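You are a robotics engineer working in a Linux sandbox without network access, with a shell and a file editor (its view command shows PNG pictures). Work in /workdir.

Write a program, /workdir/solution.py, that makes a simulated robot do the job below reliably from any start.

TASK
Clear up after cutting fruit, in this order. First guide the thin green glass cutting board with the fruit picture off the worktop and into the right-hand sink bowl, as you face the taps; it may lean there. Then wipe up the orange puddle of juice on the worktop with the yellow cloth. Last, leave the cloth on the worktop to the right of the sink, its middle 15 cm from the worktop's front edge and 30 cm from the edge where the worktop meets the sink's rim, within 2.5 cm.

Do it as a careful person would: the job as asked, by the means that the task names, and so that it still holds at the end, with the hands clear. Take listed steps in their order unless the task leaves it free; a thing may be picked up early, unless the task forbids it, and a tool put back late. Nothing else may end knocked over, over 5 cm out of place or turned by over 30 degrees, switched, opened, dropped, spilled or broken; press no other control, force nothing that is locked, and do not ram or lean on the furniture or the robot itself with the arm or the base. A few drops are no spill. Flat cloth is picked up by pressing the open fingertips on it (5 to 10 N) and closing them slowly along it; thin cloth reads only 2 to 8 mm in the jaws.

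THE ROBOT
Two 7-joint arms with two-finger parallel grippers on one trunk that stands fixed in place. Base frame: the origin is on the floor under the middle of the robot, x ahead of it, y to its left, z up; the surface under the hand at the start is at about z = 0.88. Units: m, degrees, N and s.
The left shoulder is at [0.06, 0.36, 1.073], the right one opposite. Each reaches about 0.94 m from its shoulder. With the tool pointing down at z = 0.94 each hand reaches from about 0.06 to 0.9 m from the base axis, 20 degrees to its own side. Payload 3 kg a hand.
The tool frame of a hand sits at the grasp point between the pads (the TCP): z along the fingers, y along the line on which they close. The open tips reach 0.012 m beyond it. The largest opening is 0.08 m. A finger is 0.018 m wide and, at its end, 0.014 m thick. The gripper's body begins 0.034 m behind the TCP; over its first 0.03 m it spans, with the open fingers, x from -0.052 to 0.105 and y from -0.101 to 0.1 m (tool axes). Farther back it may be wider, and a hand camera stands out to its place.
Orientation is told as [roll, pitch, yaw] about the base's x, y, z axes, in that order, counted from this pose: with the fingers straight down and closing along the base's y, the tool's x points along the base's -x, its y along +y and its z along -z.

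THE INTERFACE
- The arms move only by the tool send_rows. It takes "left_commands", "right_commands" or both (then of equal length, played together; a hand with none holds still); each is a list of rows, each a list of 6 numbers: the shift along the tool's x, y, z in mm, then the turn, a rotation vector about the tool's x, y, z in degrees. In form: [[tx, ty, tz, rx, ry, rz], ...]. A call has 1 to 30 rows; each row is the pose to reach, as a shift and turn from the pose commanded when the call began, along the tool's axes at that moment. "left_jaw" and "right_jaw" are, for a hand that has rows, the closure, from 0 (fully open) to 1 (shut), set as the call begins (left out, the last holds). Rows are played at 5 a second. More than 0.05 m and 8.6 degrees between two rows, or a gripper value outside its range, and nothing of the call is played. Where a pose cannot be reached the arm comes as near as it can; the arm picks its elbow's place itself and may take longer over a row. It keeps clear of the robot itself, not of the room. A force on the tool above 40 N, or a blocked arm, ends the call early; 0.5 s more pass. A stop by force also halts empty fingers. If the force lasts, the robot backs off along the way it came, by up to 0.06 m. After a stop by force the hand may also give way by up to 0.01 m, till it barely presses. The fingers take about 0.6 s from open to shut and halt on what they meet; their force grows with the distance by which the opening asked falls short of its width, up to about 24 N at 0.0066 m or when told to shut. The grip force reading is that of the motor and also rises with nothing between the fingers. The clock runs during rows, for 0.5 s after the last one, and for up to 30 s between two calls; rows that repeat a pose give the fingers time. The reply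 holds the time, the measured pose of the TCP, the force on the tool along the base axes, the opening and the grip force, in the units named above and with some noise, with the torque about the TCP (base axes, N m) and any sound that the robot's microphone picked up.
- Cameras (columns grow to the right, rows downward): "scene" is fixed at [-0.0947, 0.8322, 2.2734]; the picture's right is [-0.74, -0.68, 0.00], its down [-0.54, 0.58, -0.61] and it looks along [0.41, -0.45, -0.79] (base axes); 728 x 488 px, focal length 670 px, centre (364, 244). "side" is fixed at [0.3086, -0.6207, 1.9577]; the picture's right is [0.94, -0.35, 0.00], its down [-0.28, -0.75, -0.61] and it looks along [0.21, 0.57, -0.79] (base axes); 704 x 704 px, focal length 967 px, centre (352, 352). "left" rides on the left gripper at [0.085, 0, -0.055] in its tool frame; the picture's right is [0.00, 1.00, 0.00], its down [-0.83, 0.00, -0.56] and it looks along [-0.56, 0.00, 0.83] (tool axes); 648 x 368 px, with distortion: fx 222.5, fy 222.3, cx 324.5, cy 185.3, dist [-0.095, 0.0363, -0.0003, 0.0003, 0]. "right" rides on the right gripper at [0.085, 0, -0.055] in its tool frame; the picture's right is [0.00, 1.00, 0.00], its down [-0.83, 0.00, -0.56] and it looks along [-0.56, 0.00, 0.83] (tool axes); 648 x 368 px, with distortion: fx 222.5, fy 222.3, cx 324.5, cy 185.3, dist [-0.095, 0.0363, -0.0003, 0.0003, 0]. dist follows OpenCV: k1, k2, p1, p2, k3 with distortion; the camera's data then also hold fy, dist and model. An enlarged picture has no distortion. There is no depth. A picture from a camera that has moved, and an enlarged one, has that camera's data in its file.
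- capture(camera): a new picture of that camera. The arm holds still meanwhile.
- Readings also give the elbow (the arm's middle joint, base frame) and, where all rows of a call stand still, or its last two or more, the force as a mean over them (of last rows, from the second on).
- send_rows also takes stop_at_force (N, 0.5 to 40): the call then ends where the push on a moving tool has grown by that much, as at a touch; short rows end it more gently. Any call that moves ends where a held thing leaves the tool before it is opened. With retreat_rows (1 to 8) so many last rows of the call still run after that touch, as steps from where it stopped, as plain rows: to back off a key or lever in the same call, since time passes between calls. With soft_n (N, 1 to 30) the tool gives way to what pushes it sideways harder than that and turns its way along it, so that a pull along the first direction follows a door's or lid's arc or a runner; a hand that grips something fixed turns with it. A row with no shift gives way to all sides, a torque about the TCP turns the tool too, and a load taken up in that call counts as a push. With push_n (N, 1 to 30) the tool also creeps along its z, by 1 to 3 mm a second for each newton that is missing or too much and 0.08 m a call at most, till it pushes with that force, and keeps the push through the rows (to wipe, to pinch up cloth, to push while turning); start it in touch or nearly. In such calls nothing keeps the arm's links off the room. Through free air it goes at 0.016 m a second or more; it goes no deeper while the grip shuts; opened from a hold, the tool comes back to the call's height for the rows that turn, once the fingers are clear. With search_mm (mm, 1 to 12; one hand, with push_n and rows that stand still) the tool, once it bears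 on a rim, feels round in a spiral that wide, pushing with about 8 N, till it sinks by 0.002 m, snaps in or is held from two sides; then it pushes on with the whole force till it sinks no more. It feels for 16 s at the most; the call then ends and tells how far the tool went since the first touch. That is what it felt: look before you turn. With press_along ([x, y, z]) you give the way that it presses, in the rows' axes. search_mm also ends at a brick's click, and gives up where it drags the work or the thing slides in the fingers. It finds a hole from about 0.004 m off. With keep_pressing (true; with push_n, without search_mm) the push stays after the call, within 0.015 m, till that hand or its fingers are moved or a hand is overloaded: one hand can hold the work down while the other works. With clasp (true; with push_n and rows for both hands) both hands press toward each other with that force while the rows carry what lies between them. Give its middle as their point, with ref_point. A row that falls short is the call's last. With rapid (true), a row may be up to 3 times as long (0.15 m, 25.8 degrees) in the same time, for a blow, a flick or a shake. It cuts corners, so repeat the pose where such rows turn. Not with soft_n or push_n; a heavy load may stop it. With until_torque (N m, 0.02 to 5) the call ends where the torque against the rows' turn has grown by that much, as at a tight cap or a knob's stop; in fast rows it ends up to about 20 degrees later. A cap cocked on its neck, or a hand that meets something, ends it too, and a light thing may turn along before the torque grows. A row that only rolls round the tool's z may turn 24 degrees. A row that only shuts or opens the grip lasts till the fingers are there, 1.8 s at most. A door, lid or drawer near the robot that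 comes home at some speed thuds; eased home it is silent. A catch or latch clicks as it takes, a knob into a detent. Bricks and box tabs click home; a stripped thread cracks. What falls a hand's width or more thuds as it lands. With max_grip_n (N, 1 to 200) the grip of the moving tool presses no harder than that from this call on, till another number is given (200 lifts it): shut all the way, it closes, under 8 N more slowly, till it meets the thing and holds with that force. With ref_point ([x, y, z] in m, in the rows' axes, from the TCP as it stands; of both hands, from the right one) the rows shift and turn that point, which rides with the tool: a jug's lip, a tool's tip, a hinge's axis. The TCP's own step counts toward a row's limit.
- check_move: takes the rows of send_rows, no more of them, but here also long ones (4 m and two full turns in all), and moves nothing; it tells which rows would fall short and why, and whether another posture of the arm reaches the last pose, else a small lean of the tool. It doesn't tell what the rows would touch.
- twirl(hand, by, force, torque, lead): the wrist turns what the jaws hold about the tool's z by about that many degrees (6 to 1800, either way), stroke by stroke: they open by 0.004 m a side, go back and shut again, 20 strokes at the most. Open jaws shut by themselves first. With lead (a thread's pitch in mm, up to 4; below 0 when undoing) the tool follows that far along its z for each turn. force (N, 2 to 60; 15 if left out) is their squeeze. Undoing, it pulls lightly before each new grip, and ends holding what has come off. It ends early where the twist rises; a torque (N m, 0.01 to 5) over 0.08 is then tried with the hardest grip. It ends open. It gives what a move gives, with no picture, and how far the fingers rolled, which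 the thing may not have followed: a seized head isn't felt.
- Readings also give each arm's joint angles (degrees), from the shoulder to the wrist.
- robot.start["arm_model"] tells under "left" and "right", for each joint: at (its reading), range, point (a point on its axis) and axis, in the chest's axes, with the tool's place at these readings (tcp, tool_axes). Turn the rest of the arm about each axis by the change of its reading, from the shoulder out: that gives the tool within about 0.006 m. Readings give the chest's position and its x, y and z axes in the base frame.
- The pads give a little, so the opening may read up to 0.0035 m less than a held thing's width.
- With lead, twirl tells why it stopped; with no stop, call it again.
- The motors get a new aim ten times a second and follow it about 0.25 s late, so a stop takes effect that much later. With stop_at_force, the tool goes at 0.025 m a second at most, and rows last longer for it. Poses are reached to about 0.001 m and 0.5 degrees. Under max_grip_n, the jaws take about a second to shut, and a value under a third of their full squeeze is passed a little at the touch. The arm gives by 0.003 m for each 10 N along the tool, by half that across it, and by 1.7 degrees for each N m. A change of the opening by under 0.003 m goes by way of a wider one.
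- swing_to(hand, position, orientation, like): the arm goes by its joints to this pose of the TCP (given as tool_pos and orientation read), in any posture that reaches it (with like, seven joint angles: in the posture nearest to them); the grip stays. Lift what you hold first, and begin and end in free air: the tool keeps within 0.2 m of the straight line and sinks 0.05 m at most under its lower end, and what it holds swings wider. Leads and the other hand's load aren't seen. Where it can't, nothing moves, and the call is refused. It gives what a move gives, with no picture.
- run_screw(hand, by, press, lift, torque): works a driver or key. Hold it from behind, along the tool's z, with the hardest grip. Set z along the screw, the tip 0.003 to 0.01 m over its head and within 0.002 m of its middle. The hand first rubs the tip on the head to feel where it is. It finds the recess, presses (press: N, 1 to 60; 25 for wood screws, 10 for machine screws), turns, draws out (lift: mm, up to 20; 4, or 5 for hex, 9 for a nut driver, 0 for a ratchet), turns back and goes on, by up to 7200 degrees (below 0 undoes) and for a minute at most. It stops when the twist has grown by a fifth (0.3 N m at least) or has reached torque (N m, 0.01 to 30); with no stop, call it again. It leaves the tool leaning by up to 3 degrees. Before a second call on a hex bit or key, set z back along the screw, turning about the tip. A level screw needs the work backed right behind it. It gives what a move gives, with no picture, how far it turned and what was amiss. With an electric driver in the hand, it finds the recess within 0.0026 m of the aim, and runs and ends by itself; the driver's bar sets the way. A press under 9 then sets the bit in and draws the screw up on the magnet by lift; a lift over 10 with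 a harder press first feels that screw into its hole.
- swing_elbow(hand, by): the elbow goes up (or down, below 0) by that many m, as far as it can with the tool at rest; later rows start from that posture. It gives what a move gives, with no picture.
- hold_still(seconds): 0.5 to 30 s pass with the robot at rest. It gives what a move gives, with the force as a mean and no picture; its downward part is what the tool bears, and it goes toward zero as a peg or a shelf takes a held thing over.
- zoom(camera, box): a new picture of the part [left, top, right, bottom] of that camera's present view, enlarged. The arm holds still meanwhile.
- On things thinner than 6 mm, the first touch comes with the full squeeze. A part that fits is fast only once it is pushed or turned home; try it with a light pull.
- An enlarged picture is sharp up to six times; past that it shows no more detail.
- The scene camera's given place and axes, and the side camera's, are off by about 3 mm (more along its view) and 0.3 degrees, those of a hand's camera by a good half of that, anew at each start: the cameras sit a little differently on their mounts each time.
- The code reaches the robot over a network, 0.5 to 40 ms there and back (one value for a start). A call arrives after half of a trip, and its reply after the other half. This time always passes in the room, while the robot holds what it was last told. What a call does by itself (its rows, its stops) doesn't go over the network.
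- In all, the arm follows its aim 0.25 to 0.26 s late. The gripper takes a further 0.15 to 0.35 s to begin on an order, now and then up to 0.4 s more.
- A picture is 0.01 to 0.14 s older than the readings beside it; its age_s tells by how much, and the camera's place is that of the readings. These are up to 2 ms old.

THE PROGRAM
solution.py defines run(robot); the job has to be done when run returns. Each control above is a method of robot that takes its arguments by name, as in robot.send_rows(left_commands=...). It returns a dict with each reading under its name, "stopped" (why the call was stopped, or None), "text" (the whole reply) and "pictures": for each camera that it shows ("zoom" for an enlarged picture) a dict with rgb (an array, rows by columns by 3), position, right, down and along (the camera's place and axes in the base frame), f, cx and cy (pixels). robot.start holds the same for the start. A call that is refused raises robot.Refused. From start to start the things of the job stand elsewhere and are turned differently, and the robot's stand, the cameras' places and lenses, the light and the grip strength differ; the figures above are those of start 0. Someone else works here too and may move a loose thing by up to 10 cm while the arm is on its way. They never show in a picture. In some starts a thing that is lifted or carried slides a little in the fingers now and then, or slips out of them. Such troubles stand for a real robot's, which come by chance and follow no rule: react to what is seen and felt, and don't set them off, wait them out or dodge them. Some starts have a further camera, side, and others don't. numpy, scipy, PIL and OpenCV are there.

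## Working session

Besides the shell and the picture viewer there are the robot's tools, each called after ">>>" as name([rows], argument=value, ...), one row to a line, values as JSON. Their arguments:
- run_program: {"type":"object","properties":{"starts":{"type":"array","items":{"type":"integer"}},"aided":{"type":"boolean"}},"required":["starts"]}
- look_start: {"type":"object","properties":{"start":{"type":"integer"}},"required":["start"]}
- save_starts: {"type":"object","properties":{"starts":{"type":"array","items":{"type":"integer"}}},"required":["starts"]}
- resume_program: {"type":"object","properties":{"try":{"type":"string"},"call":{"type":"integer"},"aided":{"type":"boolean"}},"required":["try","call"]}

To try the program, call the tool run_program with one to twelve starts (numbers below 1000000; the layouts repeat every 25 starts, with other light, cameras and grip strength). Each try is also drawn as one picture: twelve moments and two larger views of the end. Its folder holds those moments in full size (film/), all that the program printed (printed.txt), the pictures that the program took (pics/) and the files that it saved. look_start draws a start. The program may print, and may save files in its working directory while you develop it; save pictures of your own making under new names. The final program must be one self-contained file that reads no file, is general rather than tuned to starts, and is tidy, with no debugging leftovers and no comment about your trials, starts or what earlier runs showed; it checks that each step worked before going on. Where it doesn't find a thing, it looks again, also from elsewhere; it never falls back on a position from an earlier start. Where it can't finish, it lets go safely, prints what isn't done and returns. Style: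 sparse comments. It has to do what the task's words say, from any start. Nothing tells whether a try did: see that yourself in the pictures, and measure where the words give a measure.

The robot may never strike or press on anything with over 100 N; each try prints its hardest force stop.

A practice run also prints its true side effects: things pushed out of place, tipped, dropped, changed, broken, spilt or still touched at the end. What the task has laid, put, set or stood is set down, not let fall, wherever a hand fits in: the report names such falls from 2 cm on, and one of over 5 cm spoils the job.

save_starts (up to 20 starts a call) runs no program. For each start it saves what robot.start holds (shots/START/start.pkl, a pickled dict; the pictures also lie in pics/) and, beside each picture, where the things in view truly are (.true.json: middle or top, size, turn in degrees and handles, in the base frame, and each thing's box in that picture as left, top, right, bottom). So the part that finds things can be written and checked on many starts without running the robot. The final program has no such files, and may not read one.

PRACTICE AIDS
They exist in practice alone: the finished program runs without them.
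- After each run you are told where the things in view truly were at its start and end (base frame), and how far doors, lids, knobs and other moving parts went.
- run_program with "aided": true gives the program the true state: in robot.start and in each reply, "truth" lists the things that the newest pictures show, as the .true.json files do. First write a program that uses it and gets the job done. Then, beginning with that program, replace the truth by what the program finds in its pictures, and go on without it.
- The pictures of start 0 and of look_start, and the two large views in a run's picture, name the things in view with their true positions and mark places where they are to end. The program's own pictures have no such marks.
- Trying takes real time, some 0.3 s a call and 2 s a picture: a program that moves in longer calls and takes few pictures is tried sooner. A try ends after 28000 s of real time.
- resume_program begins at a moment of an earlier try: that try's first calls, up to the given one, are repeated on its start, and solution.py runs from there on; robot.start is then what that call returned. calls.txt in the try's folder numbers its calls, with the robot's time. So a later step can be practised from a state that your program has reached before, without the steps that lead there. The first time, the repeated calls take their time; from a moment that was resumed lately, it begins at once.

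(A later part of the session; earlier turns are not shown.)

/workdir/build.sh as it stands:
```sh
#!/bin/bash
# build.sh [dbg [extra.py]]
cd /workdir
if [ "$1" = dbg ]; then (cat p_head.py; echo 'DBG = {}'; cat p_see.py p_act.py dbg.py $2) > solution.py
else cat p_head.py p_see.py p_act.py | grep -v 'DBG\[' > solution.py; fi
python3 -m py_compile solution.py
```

```bash
cd /workdir && ./build.sh && wc solution.py && cat solution.py | head -420
```

```text
  752  3881 34104 solution.py
"""Put the glass board into the sink, wipe up the juice and lay the cloth down.

Places are told in the worktop's frame, which is measured first: x runs back from the front
edge, y runs left from the right-hand side of the sink's rim, and z is the base's own.
"""
from collections import namedtuple

import cv2
import numpy as np
from scipy.optimize import least_squares
from scipy.spatial.transform import Rotation

TOP = 0.88
CLOTH_GOAL = np.array([0.15, -0.30])

BOARD_LENGTH, BOARD_WIDTH, BOARD_THICKNESS, BOARD_WEIGHT = 0.349, 0.252, 0.004, 8.5
RIM_FRONT, RIM_RADIUS = 0.056, 0.205
BOWL_MIDDLE_X, BOWL_FRONT, BOWL_BACK = 0.302, 0.095, 0.505
BOWL_RIGHT, BOWL_LEFT, BOWL_FLOOR = 0.045, 0.38, TOP - 0.151

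OVERHANG, GRIP_DEPTH = 0.058, 0.028
GRIP_RIGHTMOST, GRIP_LEFTMOST = -0.315, -0.20
TURNING_SPOT = np.array([-0.02, -0.02, TOP + 0.22])
HANG = BOARD_WIDTH - GRIP_DEPTH
CARRY = TOP + HANG + 0.022
FOOT_Y = 0.322
STRIP_X = 0.034

DOWN = np.diag([-1.0, 1.0, -1.0])

Thing = namedtuple("Thing", "middle yaw length width points", defaults=[None])


class Trouble(Exception):
    pass


def turn(axis, degrees):
    return Rotation.from_euler(axis, degrees, degrees=True).as_matrix()


def facing(roll=0.0, pitch=0.0, yaw=0.0):
    return turn("xyz", [roll, pitch, yaw]) @ DOWN


def heading(degrees):
    return np.array([np.cos(np.radians(degrees)), np.sin(np.radians(degrees))])


def at(xy, z):
    return np.array([xy[0], xy[1], z])


def white_balance(picture):
    """Gains that turn the picture's median colour grey, as worktop, steel and tiles nearly are."""
    rgb = picture["rgb"].reshape(-1, 3) + 8.0
    cast = np.median(rgb / rgb[:, 1:2], 0)
    return (cast.max() / cast).astype(np.float32)


class Frame:
    def __init__(self):
        self.origin, self.axes = np.zeros(3), np.eye(3)

    def shift(self, x, y, yaw=0.0):
        self.origin = self.origin + self.axes @ [x, y, 0.0]
        self.axes = self.axes @ turn("z", yaw)


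class TopView:
    """A hand camera's picture, laid out on a level plane; rows run along x, columns along y."""

    STEP = 0.0015

    def __init__(self, picture, balance, frame, z):
        eye = frame.axes.T @ (np.array(picture["position"]) - frame.origin)
        self.xs = eye[0] + np.arange(-0.25, 0.50, self.STEP)
        self.ys = eye[1] + np.arange(-0.50, 0.50, self.STEP)
        self.x, self.y = np.meshgrid(self.xs, self.ys, indexing="ij")
        rays = (np.dstack([self.x, self.y, np.full_like(self.x, z)]) - eye) @ frame.axes.T
        depth = np.maximum(rays @ picture["along"], 1e-3)
        a, b = rays @ picture["right"] / depth, rays @ picture["down"] / depth
        r2 = np.minimum(a * a + b * b, 10.0)
        k1, k2, p1, p2, k3 = np.zeros(5) if picture.get("dist") is None else picture["dist"]
        gain = 1 + k1 * r2 + k2 * r2 ** 2 + k3 * r2 ** 3
        u = picture["cx"] + picture["f"] * (a * gain + 2 * p1 * a * b + p2 * (r2 + 2 * a * a)) - 0.5
        v = picture["cy"] + picture.get("fy", picture["f"]) * (b * gain + p1 * (r2 + 2 * b * b) + 2 * p2 * a * b) - 0.5
        image = np.ascontiguousarray(picture["rgb"])
        fingers = (b > 0.75) | ((b > 0.24) & (np.abs(a) > 0.26))
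        self.valid = (r2 < 3.0) & ~fingers & (u > 1) & (v > 1) & (u < image.shape[1] - 2) & (v < image.shape[0] - 2)
        rgb = cv2.remap(image, u.astype(np.float32), v.astype(np.float32), cv2.INTER_LINEAR)
        rgb = cv2.GaussianBlur(np.minimum(rgb.astype(np.float32) * balance / 255, 1.0), (0, 0), 0.8)
        self.log = np.log(rgb + 0.03)
        self.hue, self.saturation, self.value = cv2.split(cv2.cvtColor(rgb, cv2.COLOR_RGB2HSV))
        self.exposure = min(np.median(self.value[self.valid]) / 0.35, 1.0)

    def sample(self, layer, x, y):
        layer = np.where(self.valid, layer, np.nan).astype(np.float32)
        x, y = np.broadcast_arrays(x, y)
        return cv2.remap(layer, ((y - self.ys[0]) / self.STEP).astype(np.float32),
                         ((x - self.xs[0]) / self.STEP).astype(np.float32), cv2.INTER_LINEAR,
                         borderMode=cv2.BORDER_CONSTANT, borderValue=float("nan"))

    def coloured(self, hues, saturation, value):
        return (self.valid & (self.hue >= hues[0]) & (self.hue < hues[1])
                & (self.saturation > saturation) & (self.value > value * self.exposure))

    def points(self, mask):
        return np.column_stack([self.x[mask], self.y[mask]])

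    def whole(self, mask):
        inner = cv2.erode(self.valid.astype(np.uint8), np.ones((5, 5), np.uint8), borderValue=0)
        return not (mask & (inner == 0)).any()


def morph(mask, operation, size):
    width = int(size / TopView.STEP) | 1
    disc = cv2.getStructuringElement(cv2.MORPH_ELLIPSE, (width, width))
    return cv2.morphologyEx(mask.astype(np.uint8), operation, disc) > 0


def blobs(mask, least_area):
    count, labels, stats, _ = cv2.connectedComponentsWithStats(mask.astype(np.uint8))
    areas = stats[:, cv2.CC_STAT_AREA] * TopView.STEP ** 2
    return [labels == i for i in sorted(range(1, count), key=lambda i: -areas[i]) if areas[i] >= least_area]


def filled(mask):
    hull = cv2.convexHull(cv2.findNonZero(mask.astype(np.uint8)))
    return cv2.fillConvexPoly(np.zeros(mask.shape, np.uint8), hull, 1) > 0


def mean_of_seen(values, axis, least=1):
    seen = np.isfinite(values)
    return np.where(seen, values, 0.0).sum(axis) / np.maximum(seen.sum(axis), least)


def find_front_edge(view):
    """The long straight boundary with the dark worktop behind it, as (x at y = 0, yaw)."""
    light = view.log.mean(2)
    step = np.abs(np.roll(view.log, 2, 0) - np.roll(view.log, -2, 0)).max(2)
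    step = np.minimum(step / 0.45, 1.0) * morph(view.valid, cv2.MORPH_ERODE, 0.009)
    dark = (light < np.percentile(light[view.valid], 40) + 0.35) & (view.saturation < 0.35)
    dark_behind = cv2.blur(np.roll(dark, -12, 0).astype(np.float32), (1, 15))
    middle, across = view.ys.mean(), np.arange(-0.42, 0.42, 0.004)
    xs, lines = view.xs[view.xs < view.xs[0] + 0.42], []
    for slope in np.arange(-0.45, 0.45, 0.01):
        x, y = xs[:, None] + slope * across, middle + across
        score = mean_of_seen(view.sample(step, x, y), 1, 135) * (0.3 + mean_of_seen(view.sample(dark_behind, x, y), 1, 135))
        lines.append((score.max(), xs[score.argmax()], slope))
    score, x, slope = max(lines)
    if score < 0.65:
        return None

    # The rounded edge carries highlights, so the outline is the first change met from the room's side.
    inward = np.arange(-0.014, 0.008, 0.0005)
    profile = view.sample(light, x + slope * across + inward[:, None], middle + across)
    change = np.nan_to_num(np.abs(profile - profile[:6].mean(0)))
    met = change > np.maximum(0.4 * change.max(0), 0.15)
    along, outline = across[met.any(0)], inward[met.argmax(0)][met.any(0)]
    _, shift, lean = max((np.exp(-((outline - shift - lean * along) / 0.0015) ** 2).sum(), shift, lean)
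                         for shift in inward for lean in np.arange(-0.04, 0.04, 0.001))
    slope += lean
    return x + shift - slope * middle - 0.003, -np.degrees(np.arctan(slope))


def find_rim(view):
    """The y at which the brown worktop meets the brighter, bluer steel of the rim."""
    x = np.arange(0.13, 0.42, 0.003)[:, None]
    bend = np.maximum(RIM_FRONT + RIM_RADIUS - x, 0.0)
    y = view.ys + RIM_RADIUS - np.sqrt(RIM_RADIUS ** 2 - bend ** 2)
    plain = np.where(view.saturation < 0.35, 1.0, np.nan)

    def rise(layer, width):
        strip = view.sample(layer * plain, x, y)
        seen = np.isfinite(strip).astype(np.float32)
        total, share = (cv2.blur(v, (width, 1)) for v in (np.nan_to_num(strip), seen))
        band = np.where(share > 0.7, total / np.maximum(share, 0.7), np.nan)
        return np.roll(band, -(width // 2 + 1), 1) - np.roll(band, width // 2 + 1, 1)

    light, blue = view.log.mean(2), view.log[..., 2] - view.log[..., 0]
    brighter = mean_of_seen(np.clip(rise(light, 7), -0.4, 0.4), 0, 40)
    bluer = mean_of_seen(np.clip(rise(blue, 25), -0.15, 0.15), 0, 40)
    score = np.maximum(brighter, 0.0) * np.maximum(bluer, 0.0) * (np.abs(view.ys - view.ys.mean()) < 0.25)
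    near = np.abs(view.ys - view.ys[score.argmax()]) < 0.01
    sharp = mean_of_seen(rise(light, 3), 0, 40)
    return view.ys[near][sharp[near].argmax()] if score.max() > 0.008 else None


def rectangle(points):
    """Middle, length, width and yaw of the box round the points; yaw 0 has the length along y."""
    middle, (across, along), yaw = cv2.minAreaRect(points.astype(np.float32))
    if across > along:
        across, along, yaw = along, across, yaw + 90
    return np.array(middle, float), along, across, (yaw + 90) % 180 - 90


def green_of(view):
    """The largest green patch off the bowl, with the pieces that glare or the fruit picture part from it."""
    green = morph(morph(view.coloured((80, 210), 0.15, 0.3), cv2.MORPH_OPEN, 0.004), cv2.MORPH_CLOSE, 0.012)
    parts = blobs(green & ~over_bowl(view.x, view.y, 0.03), 2e-4)
    if not parts or parts[0].sum() * view.STEP ** 2 < 0.006:
        return None
    patch = parts[0]
    for part in parts[1:]:
        _, length, width, _ = rectangle(view.points(patch | part))
        if length < BOARD_LENGTH + 0.006 and width < BOARD_WIDTH + 0.006:
            patch = patch | part
    return patch


def green_outline(view):
    patch = green_of(view)
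    if patch is None:
        return np.zeros((0, 2))
    contours = cv2.findContours(patch.astype(np.uint8), cv2.RETR_EXTERNAL, cv2.CHAIN_APPROX_NONE)[0]
    columns, rows = np.vstack(contours)[:, 0].T
    outer = ~morph(filled(patch), cv2.MORPH_ERODE, 0.02) & morph(view.valid, cv2.MORPH_ERODE, 0.006)
    return np.column_stack([view.xs[rows], view.ys[columns]])[outer[rows, columns]]


def sides_seen(outline, board, tolerance):
    """The share of each side of the board that the outline follows: long sides in the first row."""
    local = (outline - board.middle) @ turn("z", board.yaw)[:2, :2]
    half = np.array([board.width, board.length]) / 2
    on_board = (np.abs(local) < half + tolerance).all(1)
    return np.array([[(on_board & (np.abs(local[:, axis] - sign * half[axis]) < tolerance)).sum()
                      * TopView.STEP / (2 * half[1 - axis]) for sign in (-1, 1)] for axis in (0, 1)])


def find_board(view):
    """The board, if it lies flat with three of its sides in view."""
    outline = green_outline(view)
    if len(outline) < 100:
        return None
    half = np.array([BOARD_WIDTH, BOARD_LENGTH]) / 2

    def misfit(fit):
        return (np.abs((outline - fit[:2]) @ turn("z", fit[2])[:2, :2]) - half * fit[3]).max(1)

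    middle, _, _, yaw = rectangle(outline)
    fit = [*middle, yaw, 1.0]
    for scale in (0.01, 0.002):
        fit = least_squares(misfit, fit, loss="cauchy", f_scale=scale, x_scale=[1, 1, 300, 6]).x
    board = Thing(fit[:2], fit[2], BOARD_LENGTH * fit[3], BOARD_WIDTH * fit[3])
    return board if abs(fit[3] - 1) < 0.04 and (sides_seen(outline, board, 0.004) > 0.3).sum() >= 3 else None


def board_unmoved(view, board):
    return sides_seen(green_outline(view), board, 0.011).max(1).min() > 0.3


def cloth_of(view):
    washed_out = view.coloured((50, 72), 0.18, 0.0) & (view.value > 0.97)
    yellow = morph(view.coloured((41, 72), 0.42, 0.25) | washed_out, cv2.MORPH_OPEN, 0.004)
    parts = blobs(morph(yellow, cv2.MORPH_CLOSE, 0.012), 0.005)
    return parts[0] if parts else None


def find_cloth(view):
    mask = cloth_of(view)
    if mask is None or not view.whole(mask):
        return None
    points = view.points(mask)
    _, length, width, yaw = rectangle(points)
    return Thing(points.mean(0), yaw, length, width, points)


def cloth_unmoved(view, cloth):
    rows, columns = np.round((cloth.points - [view.xs[0], view.ys[0]]) / view.STEP).astype(int).T
    expected = np.zeros_like(view.valid)
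    expected[rows.clip(0, len(view.xs) - 1), columns.clip(0, len(view.ys) - 1)] = True
    expected = morph(expected, cv2.MORPH_CLOSE, 0.004)
    yellow = view.coloured((30, 75), 0.25, 0.12) & morph(expected, cv2.MORPH_DILATE, 0.06)
    return (yellow & expected).sum() > 0.68 * (yellow | expected & view.valid).sum()


def over_bowl(x, y, margin=0.0):
    """Whether places lie over the bowl's opening, whose right-hand corners are round."""
    radius = 0.13
    dx = np.maximum(np.maximum(BOWL_FRONT + radius - x, x - BOWL_BACK + radius), 0.0)
    dy = np.maximum(BOWL_RIGHT + radius - y, 0.0)
    return (np.hypot(dx, dy) < radius + margin) & (y < BOWL_LEFT + margin)


def green_in_bowl(view):
    green = morph(view.coloured((80, 210), 0.22, 0.12), cv2.MORPH_OPEN, 0.008)
    return (green & over_bowl(view.x, view.y)).sum() * view.STEP ** 2 > 0.008


def find_juice(view):
    """Places of the largest orange patch on the open worktop, or None."""
    orange = view.coloured((12, 41), 0.33, 0.22) & (view.x > 0.008) & (view.x < 0.42) & (view.y > -0.5)
    orange &= ~over_bowl(view.x, view.y, 0.025) & (view.y < 0.15) & ~((view.x > 0.26) & (view.y < -0.3))
    for cover in (cloth_of(view), green_of(view)):
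        if cover is not None:
            orange &= ~morph(filled(cover), cv2.MORPH_DILATE, 0.012)
    parts = blobs(morph(morph(orange, cv2.MORPH_OPEN, 0.004), cv2.MORPH_CLOSE, 0.03), 4e-5)
    return view.points(parts[0]) if parts else None


def edge_grip(yaw, tilt):
    """The left tool's axes on the board's near side, with the board tipped up by tilt."""
    return turn("z", yaw) @ turn("y", tilt - 90) @ facing(yaw=-90)


def grip_place(board):
    """Where the board has to lie to be gripped: overhanging, and with the left wrist clear of the right shoulder."""
    rightmost = GRIP_RIGHTMOST + 0.006 * np.clip(board.yaw, 0, 10)
    return np.array([BOARD_WIDTH / 2 - OVERHANG, np.clip(board.middle[1], rightmost, GRIP_LEFTMOST)])


def slant(angle):
    """The way up along a board that leans to the right by that angle."""
    return np.array([0.0, -np.sin(np.radians(angle)), np.cos(np.radians(angle))])


class Arm:
    def __init__(self, job, side):
        self.job, self.side, self.trail = job, side, []
        self.balance = white_balance(job.readings["pictures"][side])

    def reading(self, name):
        return self.job.readings[f"{self.side}_{name}"]

    @property
    def position(self):
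        return self.job.frame.axes.T @ (np.array(self.reading("tool_pos")) - self.job.frame.origin)

    @property
    def rotation(self):
        return self.job.frame.axes.T @ facing(*self.reading("orientation"))

    def line(self, position, rotation=None, step=0.03, degrees=6.0):
        start, start_rotation = self.position, self.rotation
        shift = np.asarray(position, float) - start
        twist = np.zeros(3) if rotation is None else Rotation.from_matrix(start_rotation.T @ rotation).as_rotvec()
        count = int(np.ceil(max(np.linalg.norm(shift) / step, np.degrees(np.linalg.norm(twist)) / degrees, 1)))
        return [(start + shift * k / count, start_rotation @ Rotation.from_rotvec(twist * k / count).as_matrix())
                for k in range(1, count + 1)]

    def play(self, poses, jaw=None, **options):
        """Go through the poses; False if the move was stopped."""
        if jaw is not None:
            options[f"{self.side}_jaw"] = jaw
        for first in range(0, len(poses), 30):
            origin, axes, batch = self.position, self.rotation, poses[first:first + 30]
            options[f"{self.side}_commands"] = [
                np.r_[axes.T @ (p - origin) * 1000, Rotation.from_matrix(axes.T @ r).as_rotvec(degrees=True)].tolist()
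                for p, r in batch]
            stopped = self.job.call("send_rows", **options)["stopped"]
            self.trail += batch[:1 + int(np.argmin([np.linalg.norm(p - self.position) for p, _ in batch]))]
            if stopped:
                return False
        return True

    def follow(self, poses, jaw=None):
        if not self.play(poses, jaw):
            raise Trouble(f"the {self.side} arm was stopped on its way")
        if np.linalg.norm(self.position - poses[-1][0]) > 0.02:
            raise Trouble(f"the {self.side} arm fell short of its aim")

    def go(self, position, rotation=None, step=0.03, degrees=6.0, jaw=None):
        self.follow(self.line(position, rotation, step, degrees), jaw)

    def retrace(self):
        way = self.trail[::-1]
        self.follow(self.line(*way[0]) + way[1:])

    def feel(self, position, force, step=0.004):
        """Move till something is touched; False if nothing is."""
        return not self.play(self.line(position, step=step), stop_at_force=force)

    def stay(self, rows, jaw=None, **options):
        return self.play([(self.position, self.rotation)] * rows, jaw, **options)

    def rise(self, height):
        if self.position[2] < height - 0.01:
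            self.play(self.line(at(self.position, height)))

    def let_go(self):
        """Open, and draw the fingers out along their length."""
        self.stay(6, jaw=0.0)
        if self.position[2] < TOP + 0.24 and self.position[0] > -0.06:
            self.play(self.line(self.position - 0.06 * self.rotation[:, 2], step=0.01))

    def view(self, z=TOP):
        picture = self.job.call("capture", camera=self.side)["pictures"][self.side]
        return TopView(picture, self.balance, self.job.frame, z)

    def hover(self, spot):
        self.rise(TOP + 0.1)
        self.go([np.clip(spot[0] + 0.04, -0.02, 0.15), spot[1], TOP + 0.28], facing(pitch=18), jaw=0.0)

    def look_at(self, spot, z=TOP):
        self.hover(spot)
        return self.view(z)

    def press(self, spot, yaw, force):
        """Set the open fingertips down on the spot."""
        self.rise(TOP + 0.08)
        self.go(at(spot, TOP + 0.08), facing(yaw=yaw), jaw=0.0)
        self.go(at(spot, TOP + 0.04), facing(yaw=yaw))
        if not self.feel(at(spot, TOP - 0.005), 3.0):
            raise Trouble("the fingertips met nothing where the worktop should be")
        self.stay(3, push_n=force)

    def slide(self, spot, force, step=0.01):
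        return self.play(self.line(at(spot, self.position[2]), facing(), step, 2.0), push_n=force)


class Job:
    def __init__(self, robot):
        self.robot, self.readings, self.frame = robot, dict(robot.start), Frame()
        self.left, self.right = Arm(self, "left"), Arm(self, "right")
        self.board_spots, self.cloth_spots = [], []

    def call(self, name, **arguments):
        try:
            reply = getattr(self.robot, name)(**arguments)
```

```bash
cd /workdir && cat build.sh && ls
```

```text
#!/bin/bash
# build.sh [dbg [extra.py]]
cd /workdir
if [ "$1" = dbg ]; then (cat p_head.py; echo 'DBG = {}'; cat p_see.py p_act.py dbg.py $2) > solution.py
else cat p_head.py p_see.py p_act.py | grep -v 'DBG\[' > solution.py; fi
python3 -m py_compile solution.py
__pycache__
build.sh
data.py
dbg.py
e1.py
e10.py
e11.py
e12.py
e2.py
e3.py
e4.py
e5.py
e6.py
e7.py
e8.py
e9.py
k1.py
kin.py
lib0.py
light.pkl
mont.py
p_act.py
p_act_v1.py
p_act_v2.py
p_head.py
p_see.py
p_see_v2.py
pics
runs
shots
sol_v2_clean.py
solution.py
start0
summ.py
t1.py
t10.py
t11.py
t12.py
t13.py
t14.py
t15.py
t16.py
t17.py
t18.py
t19.py
t2.py
t3.py
t4.py
t5.py
t6.py
t7.py
t8.py
t9.py
tl.py
tri.py
vis.py
x.py
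x0.py
x1.py
x2.py
```

```bash
cd /workdir && sed -n 420,760p solution.py
```

```text
            reply = getattr(self.robot, name)(**arguments)
        except self.robot.Refused as refusal:
            raise Trouble(f"a move was refused: {refusal}") from None
        self.readings.update(reply)
        return reply

    def park(self, arm):
        arm.rise(TOP + 0.15)
        if arm is self.left:
            arm.go([0.09, 0.22, TOP + 0.28], facing(pitch=18))
        else:
            arm.go([0.03, -0.62, TOP + 0.26], facing(roll=25, pitch=10))

    def arm_for(self, *spots):
        """The arm on the side of the spots, with the other one out of its way."""
        on_left = (self.frame.origin + self.frame.axes @ at(np.mean(spots, 0), TOP))[1] > 0.0
        arm, other = (self.left, self.right) if on_left else (self.right, self.left)
        if min(abs(other.position[1] - spot[1]) for spot in spots) < 0.36 or other.position[2] < TOP + 0.2:
            self.park(other)
        return arm

    def survey(self):
        """Measure the worktop's frame from its front edge and the sink's rim."""
        arm = self.left
        arm.go(at(arm.position - [0.03, 0.0, 0.0], TOP + 0.27), facing(pitch=18), jaw=0.0)
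        for back in (0.0, 0.08, 0.08, -0.24):
            if back:
                arm.go(arm.position - [back, 0.0, 0.0])
            edge = find_front_edge(arm.view())
            if edge:
                break
        else:
            raise Trouble("the worktop's front edge was not found")
        self.frame.shift(edge[0], 0.0, edge[1])
        self.right.hover([0.08, min(self.right.position[1], arm.position[1] - 0.48)])
        spots = [arm.position[1] + side for side in (-0.14, -0.24, -0.04, 0.08, -0.34)]
        for _ in range(8):
            if not spots:
                break
            y = spots.pop(0)
            view = arm.look_at([0.10, y])
            edge = find_front_edge(view)
            if edge is None:
                continue
            self.frame.shift(edge[0], 0.0, edge[1])
            rim = find_rim(arm.view())
            if rim is None:
                continue
            if abs(y - rim - 0.03) < 0.025 and abs(edge[0]) < 0.03 and abs(edge[1]) < 3:
                self.frame.shift(0.0, rim)
                return
            spots.insert(0, rim + 0.03)
        raise Trouble("the sink's rim was not found")

    def search(self, finder, mask_of, spots, z):
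        """Look from one spot after another, and again from right above what shows in part."""
        spots = [np.asarray(spot, float) for spot in spots]
        for _ in range(len(spots) + 2):
            if not spots:
                break
            spot = spots.pop(0)
            view = self.arm_for(spot).look_at(spot, z)
            thing, mask = finder(view), mask_of(view)
            if thing is not None and abs(thing.middle[1] - spot[1]) < 0.15:
                return thing
            if mask is not None:
                seen = view.points(filled(mask)).mean(0)
                if np.linalg.norm(seen - spot) > 0.02 and abs(seen[1]) < 0.5:
                    spots.insert(0, seen)
        return None

    def locate_board(self):
        spots = self.board_spots + [(0.1, -0.3), (0.03, -0.2), (0.03, -0.42), (0.1, -0.05)]
        board = self.search(find_board, green_of, spots, TOP + BOARD_THICKNESS)
        if board is None:
            raise Trouble("the board was not found lying on the worktop")
        self.board_spots = [board.middle]
        return board

    def locate_cloth(self):
        spots = self.cloth_spots + [(0.08, 0.2), (0.1, -0.05), (0.1, -0.3), (0.03, 0.35)]
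        cloth = self.search(find_cloth, cloth_of, spots, TOP + 0.003)
        if cloth is None:
            raise Trouble("the cloth was not found")
        self.cloth_spots = [cloth.middle]
        return cloth

    def locate_juice(self, spots):
        for spot in spots:
            juice = find_juice(self.arm_for(spot).look_at(spot))
            if juice is not None:
                return juice
        return None

    def pull_board(self, board, target):
        """Slide the board's middle to the target; a skew board is drawn by the end that lies farther back."""
        arm, off_middle = self.right, np.array([0.03, np.clip(-0.005 * board.yaw, -0.09, 0.09)])
        self.left.hover([0.08, board.middle[1] + off_middle[1] + 0.37])
        arm.press(board.middle + turn("z", board.yaw)[:2, :2] @ off_middle, board.yaw, 10.0)
        if board_unmoved(self.left.view(TOP + BOARD_THICKNESS), board):
            arm.slide(target + off_middle, 10.0, step=0.008)
            self.board_spots = [target]
        arm.rise(TOP + 0.1)

    def holds_board(self):
        return 0.002 < self.left.reading("finger_gap") < 0.009

    def bears_board(self):
        return self.holds_board() and self.left.reading("ft_force")[2] < -0.6 * BOARD_WEIGHT

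    def level_hand(self):
        """Hold the left hand level to the right of the trunk, where its elbow stays up and in front."""
        self.left.go([-0.09, -0.16 - self.frame.origin[1], TOP + 0.12], edge_grip(0, 0), jaw=0.4)

    def grip_board(self, board):
        """Take the overhanging side between the left fingers; False if it has gone elsewhere."""
        arm, inward, level = self.left, heading(board.yaw), edge_grip(board.yaw, 0)
        side = board.middle - inward * BOARD_WIDTH / 2
        x, y = side - inward * 0.04
        self.park(self.right)
        arm.go(TURNING_SPOT, facing(yaw=-90))
        self.call("swing_elbow", hand="left", by=0.1)
        self.level_hand()
        arm.go([x, np.clip(arm.position[1], y - 0.04, y + 0.04), TOP + 0.12], level)
        if not board_unmoved(self.right.view(TOP + BOARD_THICKNESS), board):
            return False
        if arm.feel([x, y, TOP + 0.002], 4.0, step=0.005):
            return False
        arm.go(at(side - inward * 0.025, TOP + 0.002), level, step=0.01)
        arm.feel(at(side + inward * GRIP_DEPTH, TOP + 0.002), 5.0, step=0.005)
        arm.stay(6, jaw=1.0)
        arm.trail = [(arm.position, arm.rotation)]
        return (self.holds_board() and (arm.position[:2] - side) @ inward > GRIP_DEPTH - 0.012
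                and board_unmoved(self.right.view(TOP + BOARD_THICKNESS), board))

    def stand_board_up(self, board):
        """Tip the board up about its far side, till it hangs just over the worktop."""
        arm, inward = self.left, heading(board.yaw)
        foot = arm.position[:2] + inward * HANG
        angles = np.radians(np.arange(3, 76, 3))
        arm.follow([(at(foot - inward * HANG * np.cos(a), TOP + 0.002 + (HANG + 0.002) * np.sin(a)),
                     edge_grip(board.yaw, np.degrees(a))) for a in angles])
        arm.go(at(arm.position + [0.005, 0.02, 0.0], CARRY), edge_grip(board.yaw, 90), step=0.005, degrees=2.0)

    def regrip_board(self):
        """Take a deeper hold on a board that has slid down and stands on its edge."""
        arm = self.left
        arm.stay(6, jaw=0.75 if self.holds_board() else 0.0)
        arm.feel(at(arm.position, TOP + HANG), 4.0)
        arm.stay(6, jaw=1.0)
        arm.go(at(arm.position, CARRY), step=0.005)
        if not self.bears_board():
            raise Trouble("the board slipped and could not be taken again")

    def carry_board(self):
        """Pass between the rack and the two taps, and go down into the bowl."""
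        arm = self.left
        for x, y, z, yaw in ((0.17, -0.15, CARRY, -70), (0.19, 0.08, CARRY, 0), (0.20, 0.137, CARRY, 15),
                             (BOWL_MIDDLE_X - 0.004, 0.165, CARRY, 15), (BOWL_MIDDLE_X, 0.17, TOP + 0.15, 15),
                             (BOWL_MIDDLE_X, 0.175, TOP + 0.12, 0)):
            for position, rotation in arm.line([x, y, z], facing(yaw=yaw), step=0.07, degrees=20.0):
                if arm.position[1] < 0.03 and not self.bears_board():
                    self.regrip_board()
                if not self.holds_board():
                    raise Trouble("the board slipped out of the fingers")
                if not arm.play(arm.line(position, rotation, step=0.015, degrees=3.0)) and self.bears_board():
                    raise Trouble("the board met something on its way")

    def set_foot_down(self):
        """Stand the board on the bowl's floor and push its foot to the left wall; gives the foot's place."""
        arm = self.left
        arm.go(at(arm.position, BOWL_FLOOR + 0.025 + HANG * slant(20)[2]), facing(roll=20), step=0.005, degrees=2.0)
        if not arm.feel(at(arm.position, BOWL_FLOOR + (HANG - 0.015) * slant(20)[2]), 3.0, step=0.003):
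            raise Trouble("the board did not meet the bowl's floor")
        hang = (arm.position[2] - BOWL_FLOOR) / slant(20)[2]
        if hang > BOARD_WIDTH + 0.01:
            raise Trouble("the board caught on the bowl's side")
        foot = arm.position - hang * slant(20)
        arm.follow([(foot + [0.0, (a - 20) * 0.003, 0.0] + hang * slant(a), facing(roll=a)) for a in range(22, 33, 2)])
        for _ in range(5):
            before = arm.position
            arm.feel(before + [0.0, np.clip(FOOT_Y - (before - hang * slant(31))[1], 0.0, 0.02), 0.0], 6.0)
            if (arm.position - before)[1] < 0.003:
                break
        return arm.position - hang * slant(31)

    def lean_board(self, foot):
        """Open the jaws and ease the board's top down on the lower finger till it rests."""
        for angle, roll, gap, depth in ((32, 32, 0.02, 0.024), (35, 30, 0.05, 0.023), (39, 24, 0.08, 0.020),
                                        (44, 17, 0.08, 0.016), (48, 10, 0.08, 0.013), (52, 4, 0.08, 0.011),
                                        (56, 0, 0.08, 0.008), (59, 0, 0.08, 0.0)):
            rotation = facing(roll=roll)
            position = foot + BOARD_WIDTH * slant(angle) + rotation @ [0.0, gap / 2 - 0.002, depth]
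            position[2] = max(position[2], TOP - 0.018)
            self.left.go(position, rotation, step=0.003, degrees=1.2, jaw=1 - gap / 0.08)

    def take_board_over(self, board):
        """From the grip to the bowl; where that fails, a board still held goes back the way it came."""
        try:
            self.stand_board_up(board)
            self.carry_board()
            self.lean_board(self.set_foot_down())
        except Trouble as trouble:
            print(f"Trying again: {trouble}.")
            if self.holds_board():
                self.left.retrace()

    def leave_board(self):
        arm = self.left
        arm.let_go()
        if arm.position[0] < 0.0:
            self.level_hand()
            arm.go(TURNING_SPOT, facing(yaw=-90))
        else:
            arm.rise(TOP + 0.16)
            arm.go([0.16, min(arm.position[1], 0.15), max(arm.position[2], TOP + 0.2)])
        self.park(arm)

    def board_in_bowl(self):
        for spot in ((0.11, 0.18), (0.05, 0.26)):
            view = self.left.look_at(spot, TOP - 0.05)
            if green_in_bowl(view) and green_of(view) is None:
                return True
        return False

    def put_board_in_sink(self):
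        for _ in range(10):
            board = self.locate_board()
            target = grip_place(board)
            if (np.abs(board.middle - target) > [0.009, 0.012]).any() or abs(board.yaw) > 10:
                self.pull_board(board, target)
                continue
            self.clear_bowl()
            gripped = self.grip_board(board)
            if gripped:
                self.take_board_over(board)
            self.leave_board()
            if gripped and self.board_in_bowl():
                return
        raise Trouble("the board could not be brought to the bowl")

    def hold_cloth(self, cloth, spot, end):
        """Press on the cloth; the arm that does, or None if the cloth has gone elsewhere."""
        arm = self.arm_for(spot, end)
        arm.press(spot, cloth.yaw, 7.0)
        if cloth_unmoved(arm.view(TOP + 0.003), cloth):
            return arm
        arm.rise(TOP + 0.1)
        return None

    def move_cloth(self, cloth, target):
        """Slide the cloth's middle to the target; lengthwise it is drawn by its end, so that it stays flat."""
        along = heading(cloth.yaw + 90)
        lengthwise = (target - cloth.middle) @ along
        reach = np.sign(lengthwise) * max(cloth.length / 2 - 0.068, 0.0) if abs(lengthwise) > 0.02 else 0.0
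        arm = self.hold_cloth(cloth, cloth.middle + reach * along, target + [0.0, reach])
        if arm:
            arm.slide(target + [0.0, reach], 7.0)
            arm.rise(TOP + 0.1)
            self.cloth_spots = [target]

    def clear_bowl(self):
        """Draw the cloth off the bowl's opening, where it would catch the board."""
        for _ in range(4):
            cloth = self.locate_cloth()
            if over_bowl(*cloth.points.T, -0.005).mean() < 0.005:
                return
            self.move_cloth(cloth, np.array([STRIP_X, cloth.middle[1]]))

    def wipe(self, juice):
        """Bring the cloth alongside the juice and rub it to and fro across."""
        near, far, lane = juice[:, 0].min(), juice[:, 0].max(), juice[:, 1].mean()
        alongside = np.array([max(STRIP_X, near - 0.056), min(lane, -0.10)])
        for _ in range(6):
            cloth = self.locate_cloth()
            if abs(cloth.middle[1] - alongside[1]) > 0.03:
                self.move_cloth(cloth, alongside)
                continue
            spot = cloth.middle + np.clip(lane - cloth.middle[1], -0.05, 0.05) * heading(cloth.yaw + 90)
            arm = self.hold_cloth(cloth, spot, spot)
            if arm:
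                for x in (far + 0.02, near - 0.02, far + 0.02, CLOTH_GOAL[0]):
                    if not arm.slide([np.clip(x, STRIP_X, 0.3), spot[1]], 8.0):
                        break
                arm.rise(TOP + 0.1)
                self.cloth_spots = [np.array([CLOTH_GOAL[0], cloth.middle[1]])]
                return
        raise Trouble("the cloth could not be brought to the juice")

    def wipe_up(self):
        spots = [(0.11, -0.06), (0.11, -0.28)]
        juice = self.locate_juice(spots + [(0.02, -0.14), (0.02, 0.04)])
        if juice is None:
            raise Trouble("the juice was not found")
        for _ in range(4):
            self.wipe(juice)
            self.lay_cloth_down()
            juice = self.locate_juice(spots)
            if juice is None:
                return
        raise Trouble("some juice is left")

    def lay_cloth_down(self):
        for allowed in (0.009, 0.009, 0.009, 0.012, 0.015, 0.02, 0.02):
            cloth = self.locate_cloth()
            if np.linalg.norm(cloth.middle - CLOTH_GOAL) < allowed:
                return
            self.move_cloth(cloth, CLOTH_GOAL)
        raise Trouble("the cloth would not settle at its place")

    def withdraw(self):
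        for arm in (self.left, self.right):
            try:
                if arm is self.left and self.holds_board() and arm.position[2] > TOP + 0.01:
                    raise Trouble("the board could not be laid back and would fall if let go")
                arm.let_go()
                arm.rise(TOP + 0.16)
            except Trouble as trouble:
                print(f"The {arm.side} hand is not clear: {trouble}.")


def run(robot):
    job = Job(robot)
    steps = [("measuring the worktop", job.survey), ("putting the board in the bowl", job.put_board_in_sink),
             ("wiping up the juice", job.wipe_up), ("laying the cloth at its place", job.lay_cloth_down)]
    for number, (_, step) in enumerate(steps):
        try:
            step()
        except Trouble as trouble:
            job.withdraw()
            print(f"Stopped: {trouble}. Not done: {', '.join(name for name, _ in steps[number:])}.")
            return
    print("Done: the board is in the bowl, the juice is wiped up and the cloth lies at its place.")
```

```bash
cd /workdir && cp solution.py sol_v3_clean.py && ls runs | tail -15 && ls runs/037_start6 runs/037_start6/film && cat mont.py
```

```text
030_start5
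031_start1
031_start5
031_start6
031_start7
037_start205
037_start240
037_start250
037_start256
037_start267
037_start288
037_start290
037_start299
037_start53
037_start6
runs/037_start6:
calls.txt
film
film.png
pics
printed.txt
solution.py
trace.txt

runs/037_start6/film:
00_0s.png
01_12s.png
02_32s.png
03_47s.png
04_65s.png
05_76s.png
06_95s.png
07_107s.png
08_129s.png
09_151s.png
10_181s.png
11_197s.png
import cv2,numpy as np,sys
fs=sys.argv[3:]; cols=int(sys.argv[1]); W=int(sys.argv[2])
ims=[cv2.imread(f) for f in fs]; ims=[cv2.resize(i,(W,int(W*i.shape[0]/i.shape[1])),interpolation=cv2.INTER_AREA) for i in ims]
for i,f in zip(ims,fs): cv2.putText(i,f.split('/')[-1][:-4]+' '+(f.split('/')[1] if '/' in f else ''),(3,14),0,.45,(0,0,255),1)
rows=[]
for k in range(0,len(ims),cols):
    r=ims[k:k+cols]; H=max(i.shape[0] for i in r); c=np.zeros((H,W*cols,3),np.uint8)
    for j,i in enumerate(r): c[:i.shape[0],j*W:(j+1)*W]=i
    rows.append(c)
cv2.imwrite('/workdir/pics/o.png',np.vstack(rows))
```

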